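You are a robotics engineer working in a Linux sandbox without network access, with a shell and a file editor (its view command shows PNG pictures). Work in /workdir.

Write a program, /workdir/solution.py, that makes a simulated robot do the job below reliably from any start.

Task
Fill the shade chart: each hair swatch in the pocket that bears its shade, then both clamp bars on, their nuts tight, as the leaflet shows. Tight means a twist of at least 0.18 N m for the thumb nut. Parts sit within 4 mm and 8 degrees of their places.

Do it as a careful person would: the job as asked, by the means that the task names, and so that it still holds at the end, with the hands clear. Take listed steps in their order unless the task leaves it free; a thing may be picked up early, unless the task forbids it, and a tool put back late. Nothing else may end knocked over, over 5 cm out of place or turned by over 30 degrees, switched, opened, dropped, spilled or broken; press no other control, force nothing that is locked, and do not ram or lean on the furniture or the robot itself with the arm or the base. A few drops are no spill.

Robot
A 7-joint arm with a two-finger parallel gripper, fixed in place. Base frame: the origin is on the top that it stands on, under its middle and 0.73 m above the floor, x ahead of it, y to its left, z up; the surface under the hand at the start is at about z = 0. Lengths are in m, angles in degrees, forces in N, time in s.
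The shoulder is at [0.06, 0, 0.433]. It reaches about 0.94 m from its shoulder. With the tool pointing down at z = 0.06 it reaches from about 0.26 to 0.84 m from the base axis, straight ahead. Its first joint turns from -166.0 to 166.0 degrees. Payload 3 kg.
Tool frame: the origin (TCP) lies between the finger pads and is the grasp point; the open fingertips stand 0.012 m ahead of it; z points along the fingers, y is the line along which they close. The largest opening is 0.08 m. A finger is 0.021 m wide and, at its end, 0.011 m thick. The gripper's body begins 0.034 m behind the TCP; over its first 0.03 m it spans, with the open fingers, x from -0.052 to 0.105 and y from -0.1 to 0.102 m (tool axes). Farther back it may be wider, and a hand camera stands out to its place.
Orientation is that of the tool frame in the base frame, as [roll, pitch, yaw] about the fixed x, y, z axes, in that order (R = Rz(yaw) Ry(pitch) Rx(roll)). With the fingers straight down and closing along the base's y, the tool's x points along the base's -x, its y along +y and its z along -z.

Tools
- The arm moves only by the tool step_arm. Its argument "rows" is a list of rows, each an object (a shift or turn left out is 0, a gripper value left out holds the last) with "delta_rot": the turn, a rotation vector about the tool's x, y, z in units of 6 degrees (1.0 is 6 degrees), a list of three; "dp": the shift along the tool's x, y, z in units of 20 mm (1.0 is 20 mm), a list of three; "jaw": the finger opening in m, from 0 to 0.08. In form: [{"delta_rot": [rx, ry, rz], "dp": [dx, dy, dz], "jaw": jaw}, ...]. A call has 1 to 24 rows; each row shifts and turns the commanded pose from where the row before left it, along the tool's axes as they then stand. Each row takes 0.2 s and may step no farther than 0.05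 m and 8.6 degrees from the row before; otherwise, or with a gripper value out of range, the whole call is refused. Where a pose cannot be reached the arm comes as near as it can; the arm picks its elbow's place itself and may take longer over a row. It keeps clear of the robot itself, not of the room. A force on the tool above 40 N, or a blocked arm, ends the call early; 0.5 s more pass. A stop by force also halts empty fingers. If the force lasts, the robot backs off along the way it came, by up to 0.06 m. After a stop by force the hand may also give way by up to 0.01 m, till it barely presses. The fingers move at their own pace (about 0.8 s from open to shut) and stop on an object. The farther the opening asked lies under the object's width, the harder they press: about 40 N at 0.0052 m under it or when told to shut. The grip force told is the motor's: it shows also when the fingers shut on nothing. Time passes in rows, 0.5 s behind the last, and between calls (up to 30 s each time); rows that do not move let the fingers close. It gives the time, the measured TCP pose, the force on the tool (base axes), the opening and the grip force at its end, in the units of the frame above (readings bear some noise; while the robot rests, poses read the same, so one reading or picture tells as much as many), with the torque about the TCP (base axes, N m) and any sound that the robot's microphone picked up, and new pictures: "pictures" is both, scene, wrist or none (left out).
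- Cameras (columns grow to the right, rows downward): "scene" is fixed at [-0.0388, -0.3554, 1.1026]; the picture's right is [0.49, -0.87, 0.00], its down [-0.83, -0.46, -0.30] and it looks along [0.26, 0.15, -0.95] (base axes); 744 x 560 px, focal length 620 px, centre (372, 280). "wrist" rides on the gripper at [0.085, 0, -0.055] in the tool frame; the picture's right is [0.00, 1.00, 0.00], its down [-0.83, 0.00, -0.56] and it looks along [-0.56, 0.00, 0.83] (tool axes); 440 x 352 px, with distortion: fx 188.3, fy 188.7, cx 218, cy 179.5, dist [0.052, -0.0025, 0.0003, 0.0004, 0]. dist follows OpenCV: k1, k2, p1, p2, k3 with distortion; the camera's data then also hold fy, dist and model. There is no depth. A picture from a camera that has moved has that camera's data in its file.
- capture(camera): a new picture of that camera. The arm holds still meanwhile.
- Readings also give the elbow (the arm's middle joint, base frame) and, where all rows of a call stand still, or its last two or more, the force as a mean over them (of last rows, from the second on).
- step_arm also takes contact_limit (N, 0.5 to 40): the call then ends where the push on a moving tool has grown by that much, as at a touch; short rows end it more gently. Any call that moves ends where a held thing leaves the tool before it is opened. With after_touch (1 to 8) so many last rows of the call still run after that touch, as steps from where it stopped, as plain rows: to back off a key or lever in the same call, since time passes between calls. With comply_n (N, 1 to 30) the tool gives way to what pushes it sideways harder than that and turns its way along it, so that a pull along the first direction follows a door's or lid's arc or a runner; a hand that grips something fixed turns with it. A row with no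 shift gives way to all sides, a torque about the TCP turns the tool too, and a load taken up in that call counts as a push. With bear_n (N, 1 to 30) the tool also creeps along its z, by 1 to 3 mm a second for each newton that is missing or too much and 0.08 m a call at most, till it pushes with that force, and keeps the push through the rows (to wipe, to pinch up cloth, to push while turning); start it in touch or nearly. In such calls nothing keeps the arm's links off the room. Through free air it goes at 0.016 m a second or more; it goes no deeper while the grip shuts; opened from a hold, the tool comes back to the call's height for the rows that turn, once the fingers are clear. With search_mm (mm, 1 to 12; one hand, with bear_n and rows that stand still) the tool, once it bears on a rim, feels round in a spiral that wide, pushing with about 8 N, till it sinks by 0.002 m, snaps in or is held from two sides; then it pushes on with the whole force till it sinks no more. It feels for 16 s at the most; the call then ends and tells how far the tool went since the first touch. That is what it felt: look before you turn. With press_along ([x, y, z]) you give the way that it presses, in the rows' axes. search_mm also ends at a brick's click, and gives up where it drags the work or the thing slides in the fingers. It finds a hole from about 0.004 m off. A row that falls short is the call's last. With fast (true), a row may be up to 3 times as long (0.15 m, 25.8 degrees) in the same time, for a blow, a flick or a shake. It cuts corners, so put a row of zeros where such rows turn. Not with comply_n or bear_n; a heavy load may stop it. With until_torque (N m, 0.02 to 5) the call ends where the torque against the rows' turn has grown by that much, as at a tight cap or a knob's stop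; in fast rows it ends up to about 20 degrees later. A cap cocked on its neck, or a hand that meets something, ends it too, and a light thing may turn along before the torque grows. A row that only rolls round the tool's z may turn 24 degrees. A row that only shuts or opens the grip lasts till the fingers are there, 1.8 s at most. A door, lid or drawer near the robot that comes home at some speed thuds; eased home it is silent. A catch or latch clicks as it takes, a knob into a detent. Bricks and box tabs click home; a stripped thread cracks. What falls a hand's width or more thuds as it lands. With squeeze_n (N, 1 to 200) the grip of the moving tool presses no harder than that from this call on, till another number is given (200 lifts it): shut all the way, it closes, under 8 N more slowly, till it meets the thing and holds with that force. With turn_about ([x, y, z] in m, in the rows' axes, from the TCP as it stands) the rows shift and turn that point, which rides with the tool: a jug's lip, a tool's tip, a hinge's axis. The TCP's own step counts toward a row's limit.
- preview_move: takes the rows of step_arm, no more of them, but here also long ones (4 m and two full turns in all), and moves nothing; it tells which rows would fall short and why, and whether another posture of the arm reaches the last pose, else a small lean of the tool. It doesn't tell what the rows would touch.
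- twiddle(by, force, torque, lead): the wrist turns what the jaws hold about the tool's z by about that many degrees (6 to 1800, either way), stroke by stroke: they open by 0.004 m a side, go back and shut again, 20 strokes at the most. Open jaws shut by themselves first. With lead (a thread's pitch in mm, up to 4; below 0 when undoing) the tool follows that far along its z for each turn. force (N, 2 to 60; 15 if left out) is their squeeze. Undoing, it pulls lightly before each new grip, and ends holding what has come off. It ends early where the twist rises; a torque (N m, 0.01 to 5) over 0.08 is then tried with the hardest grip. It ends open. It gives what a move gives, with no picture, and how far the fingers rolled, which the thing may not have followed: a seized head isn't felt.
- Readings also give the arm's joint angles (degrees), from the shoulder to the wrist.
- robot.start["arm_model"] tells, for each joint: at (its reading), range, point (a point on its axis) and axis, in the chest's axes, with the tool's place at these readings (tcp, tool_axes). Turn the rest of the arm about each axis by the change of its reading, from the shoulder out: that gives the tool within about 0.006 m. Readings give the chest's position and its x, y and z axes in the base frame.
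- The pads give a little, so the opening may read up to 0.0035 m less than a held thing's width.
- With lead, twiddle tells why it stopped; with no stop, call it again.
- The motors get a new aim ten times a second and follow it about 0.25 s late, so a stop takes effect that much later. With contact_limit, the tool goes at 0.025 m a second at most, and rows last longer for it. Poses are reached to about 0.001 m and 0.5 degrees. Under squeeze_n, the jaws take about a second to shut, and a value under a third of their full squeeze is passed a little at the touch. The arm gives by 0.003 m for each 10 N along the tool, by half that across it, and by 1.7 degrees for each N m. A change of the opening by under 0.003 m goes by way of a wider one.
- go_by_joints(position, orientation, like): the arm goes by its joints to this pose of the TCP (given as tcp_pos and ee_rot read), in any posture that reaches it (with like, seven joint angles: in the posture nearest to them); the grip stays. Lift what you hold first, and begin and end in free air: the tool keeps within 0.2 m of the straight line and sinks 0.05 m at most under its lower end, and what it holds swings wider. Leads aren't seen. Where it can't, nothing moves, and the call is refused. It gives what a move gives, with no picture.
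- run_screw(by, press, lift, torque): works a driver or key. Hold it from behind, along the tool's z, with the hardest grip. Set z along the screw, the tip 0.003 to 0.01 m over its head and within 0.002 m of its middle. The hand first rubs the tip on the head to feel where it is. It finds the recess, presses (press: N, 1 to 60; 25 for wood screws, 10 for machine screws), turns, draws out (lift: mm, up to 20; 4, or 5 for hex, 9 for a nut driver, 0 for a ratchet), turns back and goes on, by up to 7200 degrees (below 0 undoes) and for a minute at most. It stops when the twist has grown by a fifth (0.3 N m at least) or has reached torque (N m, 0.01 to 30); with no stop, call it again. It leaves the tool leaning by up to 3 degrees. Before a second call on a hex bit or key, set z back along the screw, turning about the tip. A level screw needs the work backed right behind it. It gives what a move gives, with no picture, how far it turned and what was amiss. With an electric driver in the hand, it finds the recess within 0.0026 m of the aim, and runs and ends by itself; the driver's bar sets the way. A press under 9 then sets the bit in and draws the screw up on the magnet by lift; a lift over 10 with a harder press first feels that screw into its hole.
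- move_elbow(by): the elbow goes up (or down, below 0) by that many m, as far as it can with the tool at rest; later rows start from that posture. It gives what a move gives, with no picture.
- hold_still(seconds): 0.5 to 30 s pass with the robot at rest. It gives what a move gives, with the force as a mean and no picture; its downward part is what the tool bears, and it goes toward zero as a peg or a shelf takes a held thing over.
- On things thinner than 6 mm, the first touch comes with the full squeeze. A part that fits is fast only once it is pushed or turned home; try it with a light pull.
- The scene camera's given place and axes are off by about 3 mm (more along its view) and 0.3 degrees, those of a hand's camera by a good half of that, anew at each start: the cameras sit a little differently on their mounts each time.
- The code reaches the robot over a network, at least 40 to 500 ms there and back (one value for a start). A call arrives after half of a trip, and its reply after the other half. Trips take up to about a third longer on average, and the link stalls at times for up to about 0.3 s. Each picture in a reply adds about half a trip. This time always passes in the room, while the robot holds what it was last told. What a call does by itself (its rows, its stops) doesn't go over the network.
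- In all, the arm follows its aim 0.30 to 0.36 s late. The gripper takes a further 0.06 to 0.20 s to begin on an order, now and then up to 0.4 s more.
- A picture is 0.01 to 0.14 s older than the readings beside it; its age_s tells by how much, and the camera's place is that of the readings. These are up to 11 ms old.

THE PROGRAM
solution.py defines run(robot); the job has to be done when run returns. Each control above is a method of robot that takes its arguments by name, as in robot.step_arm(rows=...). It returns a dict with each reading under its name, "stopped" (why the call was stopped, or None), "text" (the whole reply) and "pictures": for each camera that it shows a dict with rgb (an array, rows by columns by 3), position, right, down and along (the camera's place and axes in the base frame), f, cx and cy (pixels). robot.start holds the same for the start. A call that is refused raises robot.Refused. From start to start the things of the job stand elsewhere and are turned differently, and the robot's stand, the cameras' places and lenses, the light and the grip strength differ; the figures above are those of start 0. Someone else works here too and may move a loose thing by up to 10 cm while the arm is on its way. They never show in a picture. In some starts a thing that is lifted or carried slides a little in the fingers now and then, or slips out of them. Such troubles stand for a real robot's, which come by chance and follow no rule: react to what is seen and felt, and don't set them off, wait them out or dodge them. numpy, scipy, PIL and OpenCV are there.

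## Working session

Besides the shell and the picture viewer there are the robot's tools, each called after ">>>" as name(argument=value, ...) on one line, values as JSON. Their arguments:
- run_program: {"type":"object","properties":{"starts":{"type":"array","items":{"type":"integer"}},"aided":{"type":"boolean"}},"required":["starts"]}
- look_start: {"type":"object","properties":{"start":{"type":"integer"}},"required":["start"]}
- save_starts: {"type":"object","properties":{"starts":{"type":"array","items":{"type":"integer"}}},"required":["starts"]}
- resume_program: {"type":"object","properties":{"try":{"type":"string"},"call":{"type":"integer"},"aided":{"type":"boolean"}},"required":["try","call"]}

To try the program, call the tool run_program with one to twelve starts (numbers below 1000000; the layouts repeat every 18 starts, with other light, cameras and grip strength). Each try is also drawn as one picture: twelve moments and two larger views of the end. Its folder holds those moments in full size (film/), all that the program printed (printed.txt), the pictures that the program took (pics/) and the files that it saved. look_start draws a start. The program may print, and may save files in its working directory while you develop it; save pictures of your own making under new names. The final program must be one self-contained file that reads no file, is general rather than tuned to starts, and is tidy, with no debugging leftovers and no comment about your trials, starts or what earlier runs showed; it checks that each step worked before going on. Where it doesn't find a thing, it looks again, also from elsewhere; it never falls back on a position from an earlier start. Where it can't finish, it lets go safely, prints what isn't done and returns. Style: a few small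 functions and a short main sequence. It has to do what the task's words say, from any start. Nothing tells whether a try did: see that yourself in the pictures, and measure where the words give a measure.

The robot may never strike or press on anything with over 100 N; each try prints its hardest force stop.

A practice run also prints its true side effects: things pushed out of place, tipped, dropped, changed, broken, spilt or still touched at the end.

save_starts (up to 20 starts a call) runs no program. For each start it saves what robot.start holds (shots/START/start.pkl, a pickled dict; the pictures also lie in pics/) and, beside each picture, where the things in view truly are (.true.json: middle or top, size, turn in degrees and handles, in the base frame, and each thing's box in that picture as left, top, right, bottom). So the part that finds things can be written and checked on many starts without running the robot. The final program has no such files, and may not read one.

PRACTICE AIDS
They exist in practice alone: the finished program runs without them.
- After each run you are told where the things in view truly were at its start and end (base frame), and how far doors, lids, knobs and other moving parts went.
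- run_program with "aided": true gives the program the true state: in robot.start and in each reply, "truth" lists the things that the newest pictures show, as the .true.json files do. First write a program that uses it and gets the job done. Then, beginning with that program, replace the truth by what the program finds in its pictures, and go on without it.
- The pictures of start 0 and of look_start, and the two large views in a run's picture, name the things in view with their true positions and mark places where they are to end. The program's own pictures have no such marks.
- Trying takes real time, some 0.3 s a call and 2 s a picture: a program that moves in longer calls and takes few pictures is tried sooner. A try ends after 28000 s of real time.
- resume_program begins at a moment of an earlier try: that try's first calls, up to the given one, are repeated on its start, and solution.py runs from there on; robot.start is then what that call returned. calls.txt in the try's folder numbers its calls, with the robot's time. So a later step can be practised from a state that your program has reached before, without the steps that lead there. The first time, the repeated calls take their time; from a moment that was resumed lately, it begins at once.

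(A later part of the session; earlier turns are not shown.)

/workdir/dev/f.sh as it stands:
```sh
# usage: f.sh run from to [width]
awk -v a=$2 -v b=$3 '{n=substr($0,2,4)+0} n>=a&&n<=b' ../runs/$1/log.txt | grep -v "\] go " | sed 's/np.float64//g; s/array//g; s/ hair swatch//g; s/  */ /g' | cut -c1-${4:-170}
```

>>> run_program(starts=[80,83,93,94,95,96,97,98], aided=true)

```text
start 80: the program crashed; ended at 1302 s after 572 calls; force stops 0; side effects: none; picture: runs/045_start80/film.png
truly, at the start (base frame, m): black hair swatch middle [0.455, 0.203, 0.009], turned -84.0 degrees; brown hair swatch middle [0.3, -0.291, 0.009], turned -119.0 degrees; gold hair swatch middle [0.133, 0.296, 0.009], turned -108.0 degrees; cream hair swatch middle [0.174, -0.271, 0.009], turned -77.0 degrees; grey hair swatch middle [0.436, -0.424, 0.009], turned -122.0 degrees; orange hair swatch middle [0.376, 0.288, 0.009], turned -87.0 degrees; red hair swatch middle [0.259, -0.46, 0.009], turned -81.0 degrees; pink hair swatch middle [0.258, 0.256, 0.009], turned -126.0 degrees; purple hair swatch middle [0.319, -0.211, 0.009], turned -110.0 degrees; blue hair swatch middle [0.471, 0.382, 0.009], turned -98.0 degrees; teal hair swatch middle [0.273, 0.415, 0.009], turned -106.0 degrees; green hair swatch middle [0.119, -0.347, 0.009], turned -74.0 degrees; clamp bar middle [0.358, 0.19, 0.006], turned -10.0 degrees; clamp bar middle [0.28, -0.239, 0.006], turned -10.0 degrees; thumb nut middle [0.55, 0.238, 0.009], turned -87.0 degrees; thumb nut middle [0.484, -0.348, 0.009], turned -111.0 degrees
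truly, at the end (base frame, m): black hair swatch middle [0.354, 0.085, 0.019], turned -101.0 degrees; brown hair swatch middle [0.346, 0.048, 0.019], turned -101.0 degrees; gold hair swatch middle [0.075, 0.245, 0.009], turned -111.0 degrees; red hair swatch middle [0.259, -0.46, 0.009], turned -81.0 degrees; blue hair swatch middle [0.471, 0.382, 0.009], turned -98.0 degrees; teal hair swatch middle [0.284, 0.387, 0.009], turned -30.0 degrees; green hair swatch middle [0.144, -0.312, 0.009], turned -165.0 degrees; clamp bar middle [0.313, 0.204, 0.006], turned 9.0 degrees; clamp bar middle [0.25, -0.234, 0.006], turned -21.0 degrees; thumb nut middle [0.55, 0.238, 0.009], turned -87.0 degrees
Traceback (most recent call last):
  File "solution.py", line 1680, in run
    pickle.dump({'log': _S['log'], 'bench': b and {k: ([vars(p) if isinstance(p, Part) else p for p in v] if isinstance(v, list) else v) for k, v in vars(b).items() if k not in ('arm', 'held', 'table')}}, open('log.pkl', 'wb'))
    ~~~~~~~~~~~^^^^^^^^^^^^^^^^^^^^^^^^^^^^^^^^^^^^^^^^^^^^^^^^^^^^^^^^^^^^^^^^^^^^^^^^^^^^^^^^^^^^^^^^^^^^^^^^^^^^^^^^^^^^^^^^^^^^^^^^^^^^^^^^^^^^^^^^^^^^^^^^^^^^^^^^^^^^^^^^^^^^^^^^^^^^^^^^^^^^^^^^^^^^^^^^^^^^^^^^^^^^^^^^^^^^
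_pickle.PicklingError: Can't pickle <class '<run_path>.Part'>: import of module '<run_path>' failed

start 83: the program crashed; ended at 1216 s after 543 calls; force stops 0; side effects: none; picture: runs/045_start83/film.png
truly, at the start (base frame, m): black hair swatch middle [0.393, 0.199, 0.009], turned -102.0 degrees; brown hair swatch middle [0.379, -0.321, 0.009], turned -127.0 degrees; cream hair swatch middle [0.086, -0.253, 0.009], turned -130.0 degrees; grey hair swatch middle [0.315, -0.451, 0.009], turned -102.0 degrees; orange hair swatch middle [0.511, 0.294, 0.009], turned -98.0 degrees; red hair swatch middle [0.062, -0.385, 0.009], turned -120.0 degrees; pink hair swatch middle [0.3, 0.259, 0.009], turned -124.0 degrees; purple hair swatch middle [0.289, -0.251, 0.009], turned -101.0 degrees; blue hair swatch middle [0.468, 0.391, 0.009], turned -128.0 degrees; teal hair swatch middle [0.359, 0.386, 0.009], turned -78.0 degrees; green hair swatch middle [0.188, -0.37, 0.009], turned -81.0 degrees; clamp bar middle [0.345, 0.177, 0.006], turned -9.0 degrees; clamp bar middle [0.258, -0.213, 0.006], turned -12.0 degrees; thumb nut middle [0.515, 0.192, 0.009], turned -96.0 degrees; thumb nut middle [0.363, -0.389, 0.009], turned -81.0 degrees; leaflet middle [0.59, -0.069, 0.133], turned -102.0 degrees
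truly, at the end (base frame, m): black hair swatch middle [0.353, 0.085, 0.019], turned -101.0 degrees; brown hair swatch middle [0.346, 0.048, 0.019], turned -100.0 degrees; gold hair swatch middle [0.34, 0.01, 0.019], turned -99.0 degrees; cream hair swatch middle [0.326, -0.065, 0.019], turned -100.0 degrees; grey hair swatch middle [0.342, -0.207, 0.013], turned 170.0 degrees; orange hair swatch middle [0.312, -0.14, 0.019], turned -98.0 degrees; red hair swatch middle [0.062, -0.385, 0.009], turned -120.0 degrees; purple hair swatch middle [0.289, -0.251, 0.009], turned -101.0 degrees; green hair swatch middle [0.188, -0.37, 0.009], turned -81.0 degrees; clamp bar middle [0.258, -0.213, 0.006], turned -13.0 degrees; thumb nut middle [0.363, -0.389, 0.009], turned -81.0 degrees; leaflet middle [0.59, -0.069, 0.133], turned -102.0 degrees
Traceback (most recent call last):
  File "solution.py", line 1680, in run
    pickle.dump({'log': _S['log'], 'bench': b and {k: ([vars(p) if isinstance(p, Part) else p for p in v] if isinstance(v, list) else v) for k, v in vars(b).items() if k not in ('arm', 'held', 'table')}}, open('log.pkl', 'wb'))
    ~~~~~~~~~~~^^^^^^^^^^^^^^^^^^^^^^^^^^^^^^^^^^^^^^^^^^^^^^^^^^^^^^^^^^^^^^^^^^^^^^^^^^^^^^^^^^^^^^^^^^^^^^^^^^^^^^^^^^^^^^^^^^^^^^^^^^^^^^^^^^^^^^^^^^^^^^^^^^^^^^^^^^^^^^^^^^^^^^^^^^^^^^^^^^^^^^^^^^^^^^^^^^^^^^^^^^^^^^^^^^^^
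_pickle.PicklingError: Can't pickle <class '<run_path>.Part'>: import of module '<run_path>' failed

start 93: the program crashed; ended at 1444 s after 726 calls; force stops 0; side effects: none; picture: runs/045_start93/film.png
truly, at the start (base frame, m): black hair swatch middle [0.452, 0.093, 0.009], turned -98.0 degrees; brown hair swatch middle [0.386, -0.397, 0.009], turned -84.0 degrees; cream hair swatch middle [0.088, -0.269, 0.009], turned -70.0 degrees; grey hair swatch middle [0.253, -0.521, 0.009], turned -65.0 degrees; orange hair swatch middle [0.47, 0.225, 0.009], turned -109.0 degrees; red hair swatch middle [0.086, -0.425, 0.009], turned -87.0 degrees; pink hair swatch middle [0.215, 0.2, 0.009], turned -126.0 degrees; purple hair swatch middle [0.194, -0.33, 0.009], turned -137.0 degrees; blue hair swatch middle [0.431, 0.333, 0.009], turned -87.0 degrees; teal hair swatch middle [0.266, 0.346, 0.009], turned -102.0 degrees; green hair swatch middle [0.189, -0.42, 0.009], turned -98.0 degrees; clamp bar middle [0.263, 0.125, 0.006], turned -1.0 degrees; clamp bar middle [0.279, -0.31, 0.006], turned -10.0 degrees; thumb nut middle [0.495, 0.147, 0.009], turned -71.0 degrees; thumb nut middle [0.483, -0.413, 0.009], turned -112.0 degrees; leaflet middle [0.593, -0.145, 0.133], turned -100.0 degrees
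truly, at the end (base frame, m): black hair swatch middle [0.353, 0.014, 0.019], turned -100.0 degrees; brown hair swatch middle [0.346, -0.023, 0.019], turned -100.0 degrees; gold hair swatch middle [0.34, -0.061, 0.019], turned -100.0 degrees; cream hair swatch middle [0.326, -0.136, 0.019], turned -98.0 degrees; grey hair swatch middle [0.319, -0.174, 0.019], turned -98.0 degrees; orange hair swatch middle [0.312, -0.211, 0.019], turned -99.0 degrees; red hair swatch middle [0.25, 0.034, 0.019], turned -100.0 degrees; pink hair swatch middle [0.243, -0.004, 0.019], turned -100.0 degrees; purple hair swatch middle [0.237, -0.042, 0.019], turned -101.0 degrees; blue hair swatch middle [0.223, -0.117, 0.019], turned -99.0 degrees; teal hair swatch middle [0.216, -0.153, 0.019], turned -100.0 degrees; green hair swatch middle [0.209, -0.19, 0.019], turned -102.0 degrees; clamp bar middle [0.257, -0.083, 0.035], turned 80.0 degrees; clamp bar middle [0.359, -0.102, 0.035], turned -100.0 degrees; thumb nut middle [0.36, -0.103, 0.056], turned 128.0 degrees; thumb nut middle [0.257, -0.084, 0.056], turned -50.0 degrees
Traceback (most recent call last):
  File "solution.py", line 1680, in run
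    pickle.dump({'log': _S['log'], 'bench': b and {k: ([vars(p) if isinstance(p, Part) else p for p in v] if isinstance(v, list) else v) for k, v in vars(b).items() if k not in ('arm', 'held', 'table')}}, open('log.pkl', 'wb'))
    ~~~~~~~~~~~^^^^^^^^^^^^^^^^^^^^^^^^^^^^^^^^^^^^^^^^^^^^^^^^^^^^^^^^^^^^^^^^^^^^^^^^^^^^^^^^^^^^^^^^^^^^^^^^^^^^^^^^^^^^^^^^^^^^^^^^^^^^^^^^^^^^^^^^^^^^^^^^^^^^^^^^^^^^^^^^^^^^^^^^^^^^^^^^^^^^^^^^^^^^^^^^^^^^^^^^^^^^^^^^^^^^
_pickle.PicklingError: Can't pickle <class '<run_path>.Part'>: import of module '<run_path>' failed

start 94: the program crashed; ended at 1005 s after 509 calls; force stops 0; side effects: none; picture: runs/045_start94/film.png
truly, at the start (base frame, m): black hair swatch middle [0.432, 0.143, 0.009], turned -117.0 degrees; brown hair swatch middle [0.328, -0.355, 0.009], turned -77.0 degrees; gold hair swatch middle [0.179, 0.251, 0.009], turned -91.0 degrees; cream hair swatch middle [0.128, -0.262, 0.009], turned -83.0 degrees; grey hair swatch middle [0.331, -0.538, 0.009], turned -69.0 degrees; orange hair swatch middle [0.489, 0.168, 0.009], turned -118.0 degrees; red hair swatch middle [0.235, -0.508, 0.009], turned -93.0 degrees; pink hair swatch middle [0.308, 0.148, 0.009], turned -100.0 degrees; purple hair swatch middle [0.286, -0.446, 0.009], turned -101.0 degrees; blue hair swatch middle [0.409, 0.248, 0.009], turned -134.0 degrees; teal hair swatch middle [0.305, 0.342, 0.009], turned -102.0 degrees; green hair swatch middle [0.17, -0.411, 0.009], turned -57.0 degrees; clamp bar middle [0.307, 0.111, 0.006], turned -18.0 degrees; clamp bar middle [0.279, -0.31, 0.006], turned -10.0 degrees; thumb nut middle [0.484, 0.096, 0.009], turned -139.0 degrees; thumb nut middle [0.423, -0.403, 0.009],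 turned -113.0 degrees
truly, at the end (base frame, m): black hair swatch middle [0.353, 0.014, 0.019], turned -99.0 degrees; brown hair swatch middle [0.346, -0.023, 0.019], turned -101.0 degrees; gold hair swatch middle [0.339, -0.061, 0.019], turned -98.0 degrees; cream hair swatch middle [0.326, -0.136, 0.019], turned -98.0 degrees; grey hair swatch middle [0.319, -0.174, 0.019], turned -98.0 degrees; orange hair swatch middle [0.312, -0.21, 0.019], turned -100.0 degrees; red hair swatch middle [0.25, 0.034, 0.019], turned -102.0 degrees; pink hair swatch middle [0.243, -0.005, 0.019], turned -99.0 degrees; purple hair swatch middle [0.236, -0.043, 0.019], turned -98.0 degrees; blue hair swatch middle [0.223, -0.117, 0.019], turned -100.0 degrees; teal hair swatch middle [0.215, -0.154, 0.019], turned -100.0 degrees; green hair swatch middle [0.209, -0.192, 0.019], turned -98.0 degrees; clamp bar middle [0.361, -0.103, 0.035], turned -100.0 degrees; clamp bar middle [0.257, -0.084, 0.035], turned -100.0 degrees; thumb nut middle [0.36, -0.103, 0.056], turned 90.0 degrees; thumb nut middle [0.257, -0.084, 0.056], turned -34.0 degrees
Traceback (most recent call last):
  File "solution.py", line 1680, in run
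    pickle.dump({'log': _S['log'], 'bench': b and {k: ([vars(p) if isinstance(p, Part) else p for p in v] if isinstance(v, list) else v) for k, v in vars(b).items() if k not in ('arm', 'held', 'table')}}, open('log.pkl', 'wb'))
    ~~~~~~~~~~~^^^^^^^^^^^^^^^^^^^^^^^^^^^^^^^^^^^^^^^^^^^^^^^^^^^^^^^^^^^^^^^^^^^^^^^^^^^^^^^^^^^^^^^^^^^^^^^^^^^^^^^^^^^^^^^^^^^^^^^^^^^^^^^^^^^^^^^^^^^^^^^^^^^^^^^^^^^^^^^^^^^^^^^^^^^^^^^^^^^^^^^^^^^^^^^^^^^^^^^^^^^^^^^^^^^^
_pickle.PicklingError: Can't pickle <class '<run_path>.Part'>: import of module '<run_path>' failed

start 95: the program crashed; ended at 1757 s after 798 calls; force stops 0; side effects: none; picture: runs/045_start95/film.png
truly, at the start (base frame, m): black hair swatch middle [0.43, 0.132, 0.009], turned -114.0 degrees; brown hair swatch middle [0.326, -0.375, 0.009], turned -104.0 degrees; gold hair swatch middle [0.252, 0.259, 0.009], turned -110.0 degrees; cream hair swatch middle [0.158, -0.325, 0.009], turned -91.0 degrees; grey hair swatch middle [0.282, -0.512, 0.009], turned -128.0 degrees; orange hair swatch middle [0.391, 0.228, 0.009], turned -99.0 degrees; red hair swatch middle [0.049, -0.448, 0.009], turned -90.0 degrees; pink hair swatch middle [0.306, 0.159, 0.009], turned -114.0 degrees; purple hair swatch middle [0.378, -0.468, 0.009], turned -121.0 degrees; blue hair swatch middle [0.481, 0.255, 0.009], turned -102.0 degrees; green hair swatch middle [0.191, -0.432, 0.009], turned -111.0 degrees; clamp bar middle [0.358, 0.119, 0.006], turned -10.0 degrees; clamp bar middle [0.28, -0.31, 0.006], turned -10.0 degrees; thumb nut middle [0.534, 0.142, 0.009], turned -100.0 degrees; thumb nut middle [0.438, -0.435, 0.009], turned -112.0 degrees; leaflet middle [0.593, -0.145, 0.133], turned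 -100.0 degrees
truly, at the end (base frame, m): black hair swatch middle [0.353, 0.015, 0.019], turned -101.0 degrees; brown hair swatch middle [0.347, -0.023, 0.019], turned -100.0 degrees; gold hair swatch middle [0.339, -0.06, 0.019], turned -100.0 degrees; cream hair swatch middle [0.326, -0.135, 0.019], turned -100.0 degrees; grey hair swatch middle [0.319, -0.173, 0.019], turned -99.0 degrees; orange hair swatch middle [0.312, -0.211, 0.019], turned -98.0 degrees; red hair swatch middle [0.25, 0.032, 0.019], turned -98.0 degrees; pink hair swatch middle [0.243, -0.004, 0.019], turned -100.0 degrees; purple hair swatch middle [0.236, -0.042, 0.019], turned -99.0 degrees; blue hair swatch middle [0.222, -0.116, 0.019], turned -101.0 degrees; teal hair swatch middle [0.216, -0.153, 0.019], turned -102.0 degrees; green hair swatch middle [0.209, -0.191, 0.019], turned -100.0 degrees; clamp bar middle [0.256, -0.083, 0.035], turned -100.0 degrees; clamp bar middle [0.36, -0.103, 0.035], turned -101.0 degrees; thumb nut middle [0.36, -0.103, 0.056], turned 133.0 degrees; thumb nut middle [0.257, -0.084, 0.056], turned -48.0 degrees
Traceback (most recent call last):
  File "solution.py", line 1680, in run
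    pickle.dump({'log': _S['log'], 'bench': b and {k: ([vars(p) if isinstance(p, Part) else p for p in v] if isinstance(v, list) else v) for k, v in vars(b).items() if k not in ('arm', 'held', 'table')}}, open('log.pkl', 'wb'))
    ~~~~~~~~~~~^^^^^^^^^^^^^^^^^^^^^^^^^^^^^^^^^^^^^^^^^^^^^^^^^^^^^^^^^^^^^^^^^^^^^^^^^^^^^^^^^^^^^^^^^^^^^^^^^^^^^^^^^^^^^^^^^^^^^^^^^^^^^^^^^^^^^^^^^^^^^^^^^^^^^^^^^^^^^^^^^^^^^^^^^^^^^^^^^^^^^^^^^^^^^^^^^^^^^^^^^^^^^^^^^^^^
_pickle.PicklingError: Can't pickle <class '<run_path>.Part'>: import of module '<run_path>' failed

start 96: the program crashed; ended at 1219 s after 539 calls; force stops 0; side effects: none; picture: runs/045_start96/film.png
truly, at the start (base frame, m): black hair swatch middle [0.48, 0.224, 0.009], turned -125.0 degrees; brown hair swatch middle [0.292, -0.278, 0.009], turned -126.0 degrees; gold hair swatch middle [0.201, 0.29, 0.009], turned -75.0 degrees; cream hair swatch middle [0.151, -0.249, 0.009], turned -133.0 degrees; grey hair swatch middle [0.407, -0.438, 0.009], turned -102.0 degrees; orange hair swatch middle [0.397, 0.269, 0.009], turned -89.0 degrees; red hair swatch middle [0.2, -0.446, 0.009], turned -133.0 degrees; pink hair swatch middle [0.282, 0.258, 0.009], turned -86.0 degrees; purple hair swatch middle [0.259, -0.394, 0.009], turned -87.0 degrees; blue hair swatch middle [0.486, 0.304, 0.009], turned -117.0 degrees; teal hair swatch middle [0.155, 0.369, 0.009], turned -98.0 degrees; clamp bar middle [0.349, 0.181, 0.006], turned -2.0 degrees; clamp bar middle [0.28, -0.239, 0.006], turned -10.0 degrees; thumb nut middle [0.554, 0.259, 0.009], turned -77.0 degrees; thumb nut middle [0.371, -0.347, 0.009], turned -67.0 degrees; leaflet middle [0.593, -0.075, 0.133], turned -100.0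 degrees
truly, at the end (base frame, m): black hair swatch middle [0.354, 0.085, 0.019], turned -101.0 degrees; brown hair swatch middle [0.347, 0.048, 0.019], turned -100.0 degrees; gold hair swatch middle [0.339, 0.01, 0.019], turned -99.0 degrees; cream hair swatch middle [0.326, -0.064, 0.019], turned -102.0 degrees; grey hair swatch middle [0.319, -0.103, 0.019], turned -99.0 degrees; orange hair swatch middle [0.312, -0.139, 0.019], turned -101.0 degrees; red hair swatch middle [0.25, 0.104, 0.019], turned -101.0 degrees; pink hair swatch middle [0.243, 0.068, 0.019], turned -102.0 degrees; purple hair swatch middle [0.236, 0.029, 0.019], turned -99.0 degrees; blue hair swatch middle [0.222, -0.046, 0.019], turned -100.0 degrees; teal hair swatch middle [0.216, -0.083, 0.019], turned -100.0 degrees; green hair swatch middle [0.209, -0.121, 0.019], turned -99.0 degrees; clamp bar middle [0.36, -0.032, 0.035], turned 80.0 degrees; clamp bar middle [0.256, -0.013, 0.035], turned 80.0 degrees; thumb nut middle [0.257, -0.013, 0.056], turned 59.0 degrees; thumb nut middle [0.36, -0.032, 0.056], turned -32.0 degrees
Traceback (most recent call last):
  File "solution.py", line 1680, in run
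    pickle.dump({'log': _S['log'], 'bench': b and {k: ([vars(p) if isinstance(p, Part) else p for p in v] if isinstance(v, list) else v) for k, v in vars(b).items() if k not in ('arm', 'held', 'table')}}, open('log.pkl', 'wb'))
    ~~~~~~~~~~~^^^^^^^^^^^^^^^^^^^^^^^^^^^^^^^^^^^^^^^^^^^^^^^^^^^^^^^^^^^^^^^^^^^^^^^^^^^^^^^^^^^^^^^^^^^^^^^^^^^^^^^^^^^^^^^^^^^^^^^^^^^^^^^^^^^^^^^^^^^^^^^^^^^^^^^^^^^^^^^^^^^^^^^^^^^^^^^^^^^^^^^^^^^^^^^^^^^^^^^^^^^^^^^^^^^^
_pickle.PicklingError: Can't pickle <class '<run_path>.Part'>: import of module '<run_path>' failed

start 97: the program crashed; ended at 2366 s after 979 calls; force stops 0; side effects: none; picture: runs/045_start97/film.png
truly, at the start (base frame, m): black hair swatch middle [0.39, 0.161, 0.009], turned -83.0 degrees; brown hair swatch middle [0.32, -0.359, 0.009], turned -106.0 degrees; cream hair swatch middle [0.144, -0.244, 0.009], turned -104.0 degrees; grey hair swatch middle [0.264, -0.536, 0.009], turned -83.0 degrees; orange hair swatch middle [0.456, 0.241, 0.009], turned -119.0 degrees; red hair swatch middle [0.113, -0.463, 0.009], turned -122.0 degrees; purple hair swatch middle [0.282, -0.42, 0.009], turned -120.0 degrees; blue hair swatch middle [0.423, 0.327, 0.009], turned -72.0 degrees; green hair swatch middle [0.089, -0.365, 0.009], turned -58.0 degrees; clamp bar middle [0.351, 0.107, 0.006], turned -7.0 degrees; clamp bar middle [0.279, -0.31, 0.006], turned -10.0 degrees; thumb nut middle [0.521, 0.144, 0.009], turned -96.0 degrees; thumb nut middle [0.388, -0.454, 0.009], turned -135.0 degrees; leaflet middle [0.593, -0.145, 0.133], turned -100.0 degrees
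truly, at the end (base frame, m): black hair swatch middle [0.354, 0.014, 0.019], turned -100.0 degrees; brown hair swatch middle [0.346, -0.023, 0.019], turned -101.0 degrees; gold hair swatch middle [0.339, -0.062, 0.019], turned -98.0 degrees; cream hair swatch middle [0.326, -0.135, 0.019], turned -100.0 degrees; grey hair swatch middle [0.319, -0.173, 0.019], turned -100.0 degrees; orange hair swatch middle [0.313, -0.209, 0.019], turned -102.0 degrees; red hair swatch middle [0.25, 0.033, 0.019], turned -100.0 degrees; pink hair swatch middle [0.243, -0.004, 0.019], turned -100.0 degrees; purple hair swatch middle [0.237, -0.042, 0.019], turned -101.0 degrees; blue hair swatch middle [0.222, -0.117, 0.019], turned -98.0 degrees; teal hair swatch middle [0.216, -0.153, 0.019], turned -101.0 degrees; green hair swatch middle [0.209, -0.191, 0.019], turned -99.0 degrees; clamp bar middle [0.36, -0.103, 0.035], turned -100.0 degrees; clamp bar middle [0.257, -0.084, 0.035], turned -100.0 degrees; thumb nut middle [0.36, -0.103, 0.056], turned 164.0 degrees; thumb nut middle [0.257, -0.084, 0.056], turned -95.0 degrees
Traceback (most recent call last):
  File "solution.py", line 1680, in run
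    pickle.dump({'log': _S['log'], 'bench': b and {k: ([vars(p) if isinstance(p, Part) else p for p in v] if isinstance(v, list) else v) for k, v in vars(b).items() if k not in ('arm', 'held', 'table')}}, open('log.pkl', 'wb'))
    ~~~~~~~~~~~^^^^^^^^^^^^^^^^^^^^^^^^^^^^^^^^^^^^^^^^^^^^^^^^^^^^^^^^^^^^^^^^^^^^^^^^^^^^^^^^^^^^^^^^^^^^^^^^^^^^^^^^^^^^^^^^^^^^^^^^^^^^^^^^^^^^^^^^^^^^^^^^^^^^^^^^^^^^^^^^^^^^^^^^^^^^^^^^^^^^^^^^^^^^^^^^^^^^^^^^^^^^^^^^^^^^
_pickle.PicklingError: Can't pickle <class '<run_path>.Part'>: import of module '<run_path>' failed

start 98: the program crashed; ended at 1452 s after 697 calls; force stops 0; side effects: none; picture: runs/045_start98/film.png
truly, at the start (base frame, m): black hair swatch middle [0.455, 0.203, 0.009], turned -84.0 degrees; brown hair swatch middle [0.3, -0.291, 0.009], turned -119.0 degrees; gold hair swatch middle [0.133, 0.296, 0.009], turned -108.0 degrees; cream hair swatch middle [0.174, -0.271, 0.009], turned -77.0 degrees; grey hair swatch middle [0.436, -0.424, 0.009], turned -122.0 degrees; orange hair swatch middle [0.376, 0.288, 0.009], turned -87.0 degrees; red hair swatch middle [0.259, -0.46, 0.009], turned -81.0 degrees; pink hair swatch middle [0.258, 0.256, 0.009], turned -126.0 degrees; purple hair swatch middle [0.319, -0.211, 0.009], turned -110.0 degrees; blue hair swatch middle [0.471, 0.382, 0.009], turned -98.0 degrees; teal hair swatch middle [0.273, 0.415, 0.009], turned -106.0 degrees; clamp bar middle [0.358, 0.19, 0.006], turned -10.0 degrees; clamp bar middle [0.28, -0.239, 0.006], turned -10.0 degrees; thumb nut middle [0.55, 0.238, 0.009], turned -87.0 degrees; thumb nut middle [0.484, -0.348, 0.009], turned -111.0 degrees; leaflet middle [0.589, -0.072, 0.133], turned -100.0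 degrees
truly, at the end (base frame, m): black hair swatch middle [0.353, 0.085, 0.019], turned -101.0 degrees; brown hair swatch middle [0.346, 0.048, 0.019], turned -101.0 degrees; gold hair swatch middle [0.34, 0.01, 0.019], turned -100.0 degrees; cream hair swatch middle [0.326, -0.065, 0.019], turned -100.0 degrees; grey hair swatch middle [0.319, -0.102, 0.019], turned -100.0 degrees; orange hair swatch middle [0.312, -0.139, 0.019], turned -100.0 degrees; red hair swatch middle [0.25, 0.104, 0.019], turned -102.0 degrees; pink hair swatch middle [0.243, 0.066, 0.019], turned -100.0 degrees; purple hair swatch middle [0.236, 0.029, 0.019], turned -99.0 degrees; blue hair swatch middle [0.223, -0.046, 0.019], turned -100.0 degrees; teal hair swatch middle [0.216, -0.083, 0.019], turned -99.0 degrees; green hair swatch middle [0.209, -0.121, 0.019], turned -99.0 degrees; clamp bar middle [0.361, -0.032, 0.035], turned 80.0 degrees; clamp bar middle [0.257, -0.013, 0.035], turned 80.0 degrees; thumb nut middle [0.36, -0.032, 0.056], turned -164.0 degrees; thumb nut middle [0.257, -0.013, 0.056], turned -33.0 degrees
Traceback (most recent call last):
  File "solution.py", line 1680, in run
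    pickle.dump({'log': _S['log'], 'bench': b and {k: ([vars(p) if isinstance(p, Part) else p for p in v] if isinstance(v, list) else v) for k, v in vars(b).items() if k not in ('arm', 'held', 'table')}}, open('log.pkl', 'wb'))
    ~~~~~~~~~~~^^^^^^^^^^^^^^^^^^^^^^^^^^^^^^^^^^^^^^^^^^^^^^^^^^^^^^^^^^^^^^^^^^^^^^^^^^^^^^^^^^^^^^^^^^^^^^^^^^^^^^^^^^^^^^^^^^^^^^^^^^^^^^^^^^^^^^^^^^^^^^^^^^^^^^^^^^^^^^^^^^^^^^^^^^^^^^^^^^^^^^^^^^^^^^^^^^^^^^^^^^^^^^^^^^^^
_pickle.PicklingError: Can't pickle <class '<run_path>.Part'>: import of module '<run_path>' failed
```

```bash
cd /workdir/dev; cp final_039.py ../solution.py; for r in 80 83 93 94 95 96 97 98; do echo -n "$r:$(grep -c DROP ../runs/045_start$r/log.txt) "; done; echo; F() { sed 's/np.float64//g; s/array//g; s/ hair swatch//g; s/  */ /g' | cut -c1-140; }; for r in 80 83; do echo == $r; grep "DROP\|stray\|SETBACK\|fetch\|RECOVER\|gripped\|=====\|Error" ../runs/045_start$r/log.txt | awk '/DROP/{d=NR} {a[NR]=$0} END{for(i=d-2;i<=NR&&i<d+34;i++) print a[i]; print "..."; for(i=NR-5;i<=NR;i++) print a[i]}' | F; tail -1 ../runs/045_start$r/log.txt; done
```

```text
80:1 83:3 93:6 94:2 95:6 96:3 97:7 98:4 
== 80
[ 141 317.2] ===== swatch 6
[ 147 329.2] gripped 0.0167
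[ 148 329.2] DROP 13 23
[ 149 335.4] SETBACK swatch 6 it has slipped out of the fingers
[ 149 335.4] RECOVER swatch 6 1
[ 161 354.9] RECOVERED swatch 6 (1, ('orange', ([-28.1, -28.3]), (-87.9)))
[ 161 354.9] ===== swatch 1
[ 169 382.9] gripped 0.0165
[ 183 412.8] gripped 0.0167
[ 191 428.6] ===== swatch 3
[ 200 448.0] gripped 0.0152
[ 212 479.2] gripped 0.015
[ 225 512.6] gripped 0.0168
[ 239 548.0] gripped 0.0169
[ 252 581.0] gripped 0.0168
[ 256 593.1] SETBACK swatch 3 it cannot be brought to lie ready
[ 256 593.1] RECOVER swatch 3 2
[ 282 643.4] stray swatch 3 0.464 [351.75 -23.54 47.35] -136.7776 ('cream', ([-11.2, 44.9]), (-124.8))
[ 290 658.3] stray swatch 3 0.4221 [389.18 48.33 28.77] 82.9685 ('brown', ([14.3, 8.6]), (94.0))
[ 290 658.3] stray swatch 3 0.4264 [ 70.38 282.73 43.25] 110.4046 ('gold', ([-45.8, 33.6]), (131.4))
[ 301 680.8] stray swatch 3 0.8791 [102.93 238.28 1.65] -15.2751 ('gold', ([0.5, 3.7]), (5.7))
[ 301 680.8] SETBACK in recover swatch 3 there is no room for the fingers where it has fallen
[ 326 726.6] RECOVERED swatch 3 (2, ('gold', ([ 1.1, -0.3]), (-0.1)))
[ 326 726.6] ===== swatch 6
[ 334 757.3] gripped 0.0702
[ 348 795.2] gripped 0.0165
[ 350 799.8] SETBACK swatch 6 it has shifted between the fingers
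[ 350 799.8] RECOVER swatch 6 2
[ 379 859.4] stray swatch 6 0.6498 [ 246.21 -325.74 -1.65] -61.6497 ('orange', ([-1.3, -1.3]), (-1.6))
[ 387 873.0] stray swatch 6 0.8341 [ 247.27 -325.85 1.97] -60.3087 ('orange', ([-0.7, -0.4]), (-0.3))
[ 387 873.0] fetch 0 [-42. 0. 14.] [-60.09 0.33 0.02 -0.22 0.16]
[ 392 884.3] gripped 0.0268
[ 408 912.9] RECOVERED swatch 6 (2, ('orange', ([-0.4, -0.1]), (0.5)))
[ 408 912.9] ===== swatch 3
[ 418 941.1] gripped 0.0154
[ 433 977.8] gripped 0.0169
...
[ 555 1257.0] gripped 0.0168
[ 568 1289.8] gripped 0.0168
[ 572 1301.4] SETBACK swatch 3 it cannot be brought to lie ready
[ 572 1301.4] RECOVER swatch 3 4
 if seat.setbacks > 3: raise KeyError('stuck')
KeyError: 'stuck'
[ 572 1301.4] END real 1174.4205 cpu 233.5739
== 83
[ 315 727.3] ===== swatch 5
[ 323 741.8] gripped 0.0172
[ 324 741.8] DROP 14 21
[ 325 747.6] SETBACK swatch 5 it has slipped out of the fingers
[ 325 747.6] RECOVER swatch 5 1
[ 337 768.0] RECOVERED swatch 5 (1, ('grey', ([-27.9, 27.8]), (88.4)))
[ 337 768.0] ===== swatch 6
[ 345 790.2] gripped 0.017
[ 354 810.6] ===== swatch 1
[ 362 828.5] gripped 0.07
[ 374 859.0] gripped 0.0692
[ 385 883.0] gripped 0.0691
[ 397 909.9] gripped 0.0171
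[ 406 936.8] ===== swatch 2
[ 414 951.8] gripped 0.0167
[ 422 968.7] ===== swatch 5
[ 426 975.8] SETBACK swatch 5 it does not lie where it was seen
[ 426 975.8] RECOVER swatch 5 2
[ 451 1026.9] stray swatch 5 0.5728 [ 307.02 -189.32 29.1 ] 148.4231 ('grey', ([-39.3, -37.5]), (-111.6))
[ 459 1041.4] stray swatch 5 0.3353 [ 362.31 -217.8 6.3 ] -21.7399 ('grey', ([-20.9, 21.9]), (78.3))
[ 459 1041.4] stray swatch 5 0.4459 [346.98 -71.28 45.67] 106.8714 ('cream', ([-6.2, -2.5]), (116.9))
[ 467 1058.0] stray swatch 5 0.4246 [350.57 -70.74 47.38] 101.7372 ('cream', ([-2.8, -1.4]), (111.7))
[ 467 1058.0] stray swatch 5 0.2152 [225.55 -95.87 6.82] -133.4438 ('orange', ([-119.7, 31.7]), (-125.4))
[ 475 1075.9] stray swatch 5 0.2312 [264.48 -32.12 37.99] 65.8695 ('cream', ([-94.3, 21.7]), (75.9))
[ 475 1075.9] fetch 14 [ 0. 0. 14.] [-15.37 0.3 0.06 117.11 -44.96]
[ 481 1093.5] gripped 0.0
[ 482 1095.2] SETBACK in recover swatch 5 the fingers closed to 0 mm
[ 520 1154.5] RECOVERED swatch 5 (1, ('grey', ([-28. , 29.1]), (89.6)))
[ 520 1154.5] ===== swatch 5
[ 525 1177.2] SETBACK swatch 5 it does not lie where it was seen
[ 525 1177.2] RECOVER swatch 5 3
[ 538 1199.0] RECOVERED swatch 5 (1, ('grey', ([-27.5, 27.8]), (88.1)))
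[ 538 1199.0] ===== swatch 5
[ 543 1216.1] SETBACK swatch 5 it does not lie where it was seen
[ 543 1216.1] RECOVER swatch 5 4
 if seat.setbacks > 3: raise KeyError('stuck')
...
[ 538 1199.0] RECOVERED swatch 5 (1, ('grey', ([-27.5, 27.8]), (88.1)))
[ 538 1199.0] ===== swatch 5
[ 543 1216.1] SETBACK swatch 5 it does not lie where it was seen
[ 543 1216.1] RECOVER swatch 5 4
 if seat.setbacks > 3: raise KeyError('stuck')
KeyError: 'stuck'
[ 543 1216.1] END real 1150.9224 cpu 270.6977
```

```bash
cd /workdir/dev; wc -l src/*.py; cat build.sh; cat dbg.py; cat f.sh
```

```text
  179 src/a_model.py
  534 src/b_vision.py
  199 src/c_motion.py
  257 src/d_bench.py
  467 src/e_job.py
 1636 total
cd /workdir/dev; cat src/*.py dbg.py > sol.py; cp sol.py ../solution.py; cat src/*.py | grep -v '#DBG' > final.py


import pickle, time, traceback
np.set_printoptions(suppress=True, precision=2, linewidth=220)
_S = {'n': 0, 'clock': 0, 'log': [], 'truth': None, 'file': None}
def note(*a):
    if _S['file'] is None: return
    print(f"[{_S['n']:4d} {_S['clock']:6.1f}]", *[round(float(x), 4) if isinstance(x, (float, np.floating)) else x for x in a], file=_S['file'], flush=True)
def truth_gap(part):
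    best = None
    for t in _S['truth'] or []:
        if part.kind in t['name']:
            sw = part.kind == 'swatch'
            P = level(*t['centre'][:2], 0, t['yaw'] + (90 if sw else 0)) @ level(.028 if sw else 0)
            if best is None or apart(P, part.pose) < best[0]:
                e = between(P, part.pose); best = (apart(P, part.pose), t['name'], (e[:2, 3] * 1e3).round(1), round(heading_of(e), 1))
    return best and best[1:]
class _Spy:
    def __init__(self, robot): self._r = robot; self.start = robot.start; self.Refused = robot.Refused
    def __getattr__(self, name):
        def call(**k):
            try: r = getattr(self._r, name)(**k)
            finally: _S['n'] += 1
            _S['clock'] = r.get('clock', _S['clock'])
            if r.get('truth'): _S['truth'] = r['truth']
            c = dict(r)
            if c.get('pictures'): c['pictures'] = {n: {a: b for a, b in p.items() if a != 'rgb'} for n, p in c['pictures'].items()}
            _S['log'].append((_S['n'], name, k, c))
            if name == 'preview_move' and 'every row is in reach' not in r['text']: note('PREVIEW', r['text'][:200].replace('\n', ' '))
            if r.get('sound') or 'sound' in r['text']: note('SOUND', [l for l in r['text'].split('\n') if 'sound' in l])
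            return r
        return call
_run = run
_Bench_init = Bench.__init__
def _init(self, robot): _Bench_init(self, robot); _S['bench'] = self
Bench.__init__ = _init
def run(robot):
    _S['file'] = open('log.txt', 'w'); t = time.time()
    try: _run(_Spy(robot))
    except Exception: note(traceback.format_exc()); print(traceback.format_exc()[-300:])
    finally:
        note('END real', time.time() - t, 'cpu', time.process_time())
        b = _S.get('bench')
        pickle.dump({'log': _S['log'], 'bench': b and {k: ([vars(p) if isinstance(p, Part) else p for p in v] if isinstance(v, list) else v) for k, v in vars(b).items() if k not in ('arm', 'held', 'table')}}, open('log.pkl', 'wb'))
# usage: f.sh run from to [width]
awk -v a=$2 -v b=$3 '{n=substr($0,2,4)+0} n>=a&&n<=b' ../runs/$1/log.txt | grep -v "\] go " | sed 's/np.float64//g; s/array//g; s/ hair swatch//g; s/  */ /g' | cut -c1-${4:-170}
```

```bash
cd /workdir/dev; cat src/d_bench.py
```

```text
# ---------------------------------------------------------------- the bench

OPEN_AIR, BEHIND_LEAFLET = 0.07, 0.36
OVER_CHART = ((0.06, 0, 0.17, 0, 20), (0, 0.08, 0.1, 90, 15), (0.05, 0.07, 0.085, 0, 15),
              (-0.02, 0, 0.09, 0, 15), (0.05, -0.07, 0.085, 0, 15), (0, -0.08, 0.1, -90, 15))
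EASY_BENDS = ((-8, 0, 152, 0, 36), (-22, 0, 156, 0, 46), (-25, 0, 145, 0, 60))
ARCS = ((0.42, 80), (0.35, 100), (0.5, 100))


def mismatch(part, seat):
    """How badly a part suits a seat: a swatch by its shade, the others by how far off they lie."""
    return colour_gap(part.shade, seat.shade) if seat.kind == 'swatch' else apart(part.pose, seat.pose)


def around(solids, margin):
    """The area that boxes span on the table, with a margin in mm."""
    points = np.concatenate([corners(box) for box in solids])[:, None] + ring(margin, 0, 8)
    return Delaunay(points.reshape(-1, 3)[:, :2])


class Bench:
    """The arm, and what is known of the things around it."""

    def __init__(self, robot):
        self.arm = Arm(robot)
        self.mount = camera_mount(robot.start)
        self.tint = self.table = self.chart = self.held = None
        self.board = self.leaflet = NOTHING
        self.loose, self.empty, self.filled, self.shunned = [], [], [], []

    def things(self, but=None):
        parts = solids(part for part in self.loose + self.filled if part is not but)
        return np.concatenate([self.board, self.leaflet, parts])

    def load(self):
        return NOTHING if self.held is None else self.held.boxes()

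    def room(self, pose, opening, load, passing):
        """The room to spare round the hand; in passing, the fingers and their load must keep their distance too."""
        whole = pose @ np.concatenate([HAND, fingers(opening), load])
        distant = whole if passing else pose @ HAND
        things = np.concatenate([self.things(), CLUTTER if passing else TABLE])
        return min(PLENTY, clearance(whole, STAND) - 0.009, clearance(distant, self.leaflet) - 0.015,
                   clearance(forearm(pose), self.leaflet), clearance(distant, things) - 0.002)

    def slack(self, pose, opening, load=NOTHING, passing=False):
        """What there is to spare at a hand pose, in room and in the joints' range; below 0 the hand cannot be there."""
        x, y, z = placed(np.linalg.inv(pose), SHOULDER)
        wrist = np.hypot(np.hypot(x, y) - 0.088, z + 0.207) - 0.216
        return min(wrist, (ROLL_RANGE - abs(polar(pose)[3] - MID_ROLL)) * MM, self.room(pose, opening, load, passing))

    def way_up(self, pose, opening, load=NOTHING):
        """The best pose straight above a low one for moving off, at most in the open air, and its slack."""
        lowest = min(corners(box)[:, 2].min() for box in pose @ np.concatenate([fingers(opening), load]))
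        least = min(self.slack(pose, opening, load), 0) - 0.001
        above = (raised(pose, rise) for rise in np.arange(0, max(OPEN_AIR - lowest, 0) + 0.004, 0.005))
        tops = itertools.takewhile(lambda top: self.slack(top, opening, load) > least, above)
        return max(((top, self.slack(top, opening, load, True)) for top in tops),
                   key=lambda found: (found[1], found[0][2, 3]))

    def access(self, pose, opening, load=NOTHING):
        """The slack for coming to a low pose and leaving it; it counts for less where the hand has failed before."""
        here = self.slack(pose, opening, load)
        failures = sum(travel(polar(pose), station) < 0.04 for station in self.shunned)
        return here if here < 0 else min(here, self.way_up(pose, opening, load)[1]) * 0.1 ** failures

    def shun(self, pose, reason):
        """Marks a hand pose at which a step has failed, and gives the setback."""
        self.shunned.append(polar(pose))
        return Setback(reason)

    def plan(self, goal, opening):
        """The poses up from where the hand is, and those from there across and down to the goal; or None."""
        arm, load = self.arm, self.load()
        tops = self.way_up(arm.aim, arm.gap, load), self.way_up(goal, opening, load)
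        ends = [polar(top) for top, _ in tops]

        def free(station):
            need = min(PLENTY, *(slack + 0.1 * travel(end, station) for end, (_, slack) in zip(ends, tops)))
            return self.slack(from_polar(*station), opening, load, True) > need - 0.001
        up, down = line(arm.aim, from_polar(*ends[0]), 0.02), [*line(from_polar(*ends[1]), goal, 0.02), goal]
        ways = itertools.chain(plain_ways(*ends, free), detours(*ends, free)) if tops[1][1] > -0.002 else []
        for way in itertools.islice(ways, 8):
            across = [pose for leg in zip(way, way[1:]) for pose in sweep(*leg)]
            verdict = arm.preview([*up, *across, *down, raised(goal, -0.02)])
            if 'every row is in reach' in verdict:
                note('go', len(up), len(across), len(way), polar(goal).round(3))  #DBG
                return up, across + down
            if 'no clear posture' in verdict:
                raise self.shun(goal, 'the arm cannot reach there')
        return None

    def unwind(self):
        """Takes the arm by its joints to an easy posture, out of one in which its wrist is wound up."""
        arm, load = self.arm, self.load()
        arm.follow(line(arm.aim, self.way_up(arm.aim, arm.gap, load)[0], 0.02))
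        now, need = np.array(arm.reply['joint angles']), self.room(arm.pose, arm.gap, load, True) - 0.002
        postures = ([polar(arm.pose)[0] + turn, *bends, roll]
                    for turn, bends, roll in itertools.product((0, 20, -20, 45, -45), EASY_BENDS, (0, -70, -140, 60)))
        clear = (joints for joints in postures
                 if all(self.room(arm.pose_at(step), arm.gap, load, True) > need
                        for step in np.linspace(now, joints, 50)))
        for joints in clear:
            with suppress(Setback):
                note('UNWIND', now, joints)  #DBG
                arm.take_posture(joints)
                break
        self.check_hold()

    def go(self, goal, opening=None, picture=False):
        """Takes the hand up, across and down to the goal; it opens on the way across."""
        arm, passing_gap = self.arm, self.arm.gap if opening is None else opening
        legs = self.plan(goal, passing_gap)
        if legs is None:
            self.unwind()
            legs = self.plan(goal, passing_gap)
        if legs is None:
            raise self.shun(goal, 'there is no room to get there')
        up, on = legs
        if opening is None:
            arrived = arm.follow(up + on, None, picture)
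        else:
            arrived = arm.follow(up) and arm.follow(on, opening, picture)
        stopped = arm.reply['stopped']
        if not arrived:
            arm.retrace(on)
        self.check_hold()
        if not arrived:
            raise self.shun(goal, f'the arm did not get there ({stopped or "a joint is at its end"})')

    def check_hold(self):
        if self.held is not None and self.arm.gap < 0.008:
            self.held = None
            raise Setback('it has slipped out of the fingers')

    def view(self):
        return View(self.arm.reply, self.mount)

    def look(self, pose):
        self.go(pose, picture=True)
        view = self.view()
        self.arm.raise_elbow()
        return view

    def look_from(self, poses, most=6):
        """The views from the first of the poses that the hand can get to."""
        views = []
        for pose in poses:
            if len(views) < most and self.slack(pose, self.arm.gap, passing=True) > 0:
                with suppress(Setback):
                    views.append(self.look(pose))
        if not views:
            raise Setback('the hand gets to no place to look from')
        return views

    def look_around(self, radius, spread):
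        """Views of the table from an arc above everything on it."""
        azimuths = np.linspace(-spread, spread, 6) * (1 if polar(self.arm.aim)[0] < 0 else -1)
        return self.look_from(from_polar(azimuth, radius, 0.31, 0, 25) for azimuth in azimuths)

    def look_over_chart(self):
        return self.look_from(self.chart @ hand_pose(*where) for where in OVER_CHART)

    def look_closely(self, point):
        """Views of a point from above, or from the robot's side of it where there is no room above."""
        azimuth, radius = polar(level(*point))[:2]
        toward = level(*SHOULDER[:2], 0, azimuth)
        return self.look_from((toward @ hand_pose(max(radius + ahead, 0.31), side, z, 0, lean)
                               for ahead, lean in ((0.05, 20), (-0.05, -5))
                               for side, z in ((-0.07, 0.1), (0, 0.1), (0.07, 0.1), (0, 0.2))), 4)

    def sightings(self, views, bars=None):
        """The loose parts in the views; the bars are searched for unless they are given."""
        fixed = np.concatenate([self.board, STAND, solids(self.filled)])
        colours = [view.against(self.tint) for view in views]
        masks = [view.free * (1 - view.cover(fixed, 1)) * (1 - view.cover(self.leaflet, 4)) for view in views]
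        if bars is None:
            bars = find_bars(views, [pinkness(colour) * mask for colour, mask in zip(colours, masks)], (0.3, 0), 0.4)
        parts = []
        for view, colour, mask in zip(views, colours, masks):
            mask, white = mask * (1 - view.cover(solids(bars))), whiteness(colour)
            parts += find_swatches(view, colour, off_table(colour) * (1 - white) * mask, white * mask)
            parts += find_nuts(view, greyness(colour) * mask)
        parts = bars + distinct(sorted((part for part in parts if part.score > 0.42), key=lambda part: -part.score))
        return [part for part in parts if clearance(part.boxes(), self.board) > -0.004
                and between(self.chart, part.pose)[0, 3] < BEHIND_LEAFLET]

    def find_fallen(self, seat, views):
        """The seat's part, however it lies: up to three likely places on the table are looked at from close by.
        A place counts for less each time that the hand has been sent there, and must match well if it is
        that of a thing which looks alike."""
        def trust(stray):
            return stray.score - 0.15 * sum(clearance(stray.boxes(), other.boxes()) < 0 for other in seat.sought)

        alike = solids(part for part in self.loose + self.filled if looks_like(part, seat))
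        search = partial(find_stray, views, self.tint, seat, alike, np.concatenate([self.leaflet, STAND]))
        supports, strays = np.concatenate([self.board, solids(self.loose + self.filled)]), []
        views += self.look_over_chart()
        while len(strays) < 3 and all(trust(stray) < 0.65 for stray in strays):
            stray = search(np.concatenate([supports, raised(solids(strays), 0.05)]), self.table)
            note('stray', seat.name, stray.score, stray.pose[:3, 3] * 1e3, heading_of(stray.pose), truth_gap(stray))  #DBG
            with suppress(Setback):
                views += self.look_closely(placed(stray.pose, MIDDLE[seat.kind]))
            strays.append(search(supports, around(stray.boxes(), 40)))
            note('stray', seat.name, strays[-1].score, strays[-1].pose[:3, 3] * 1e3, heading_of(strays[-1].pose), truth_gap(strays[-1]))  #DBG
        likely = (stray for stray in strays if stray.score > (0.5 if clearance(stray.boxes(), alike) < 0 else 0.3))
        best = max(likely, key=trust, default=None)
        if best is None:
            raise Setback('it is nowhere to be seen')
        seat.sought += (replace(best),)
        return best

    def locate_chart(self):
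        """Finds the chart and the leaflet, and calibrates the camera on the chart; gives the views taken."""
        views = []
        for arc in ARCS:
            views += self.look_around(*arc)
            self.tint = table_tint(views)
            score, chart = find_chart(views, self.tint)
            if score > 0.3:
                self.chart, self.mount, _ = fit_chart(views, chart, (0.006, 0.004, 0.002), 1)
                self.board, self.leaflet = self.chart @ CHART, find_leaflet(views, self.tint, self.chart) @ LEAFLET
                close = self.look_over_chart()
                self.chart, self.mount, share = fit_chart(views + close, self.chart, (0.004, 0.003, 0.002, 0.0015), 0.3)
                note('chart', self.chart[:2, 3] * 1e3, heading_of(self.chart), share, len(close))  #DBG
                if share > 0.6:
                    return views, close
        raise Setback('the chart is not to be seen')

    def study(self):
        """Finds the chart, its seats with their shades, and the loose parts."""
        arm = self.arm
        arm.follow([arm.aim, *line(arm.aim, raised(arm.aim, max(0.31 - arm.aim[2, 3], 0)), 0.03)], 0)
        views, close = self.locate_chart()
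        self.board = self.chart @ CHART
        self.loose = self.sightings(views)
        self.table = around([self.board[0], *solids(self.loose)], 20)
        self.empty = [Seat('swatch', self.chart @ level(x * MM, y * MM, 0.01), shade=shade, name=f'swatch {k + 1}')
                      for k, ((x, y), shade) in enumerate(zip(POCKETS, pocket_shades(views + close, self.chart)))]
        for seat in self.empty:
            part = self.part_for(seat)
            seat.colour = part.colour if part else seat.shade + (0.65, 0, 0)
        self.empty += [Seat(kind, self.chart @ level(x * MM, 0, z, 90), name=f'{row} {kind}')
                       for kind, z in (('bar', 0.029), ('nut', 0.041)) for x, row in zip(ROWS, ('far', 'near'))]

    def part_for(self, seat):
        """The loose part that suits a seat best, or None: a swatch must suit no other pocket better, and of the parts
        that are all alike none may be missing."""
        parts, seats = ([thing for thing in things if thing.kind == seat.kind] for things in (self.loose, self.empty))
        if seat.kind == 'swatch':
            parts = [part for part in parts
                     if mismatch(part, seat) < 0.45 and min(seats, key=partial(mismatch, part)) is seat]
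        elif len(parts) < len(seats):
            return None
        return min(parts, key=partial(mismatch, seat=seat), default=None)
```

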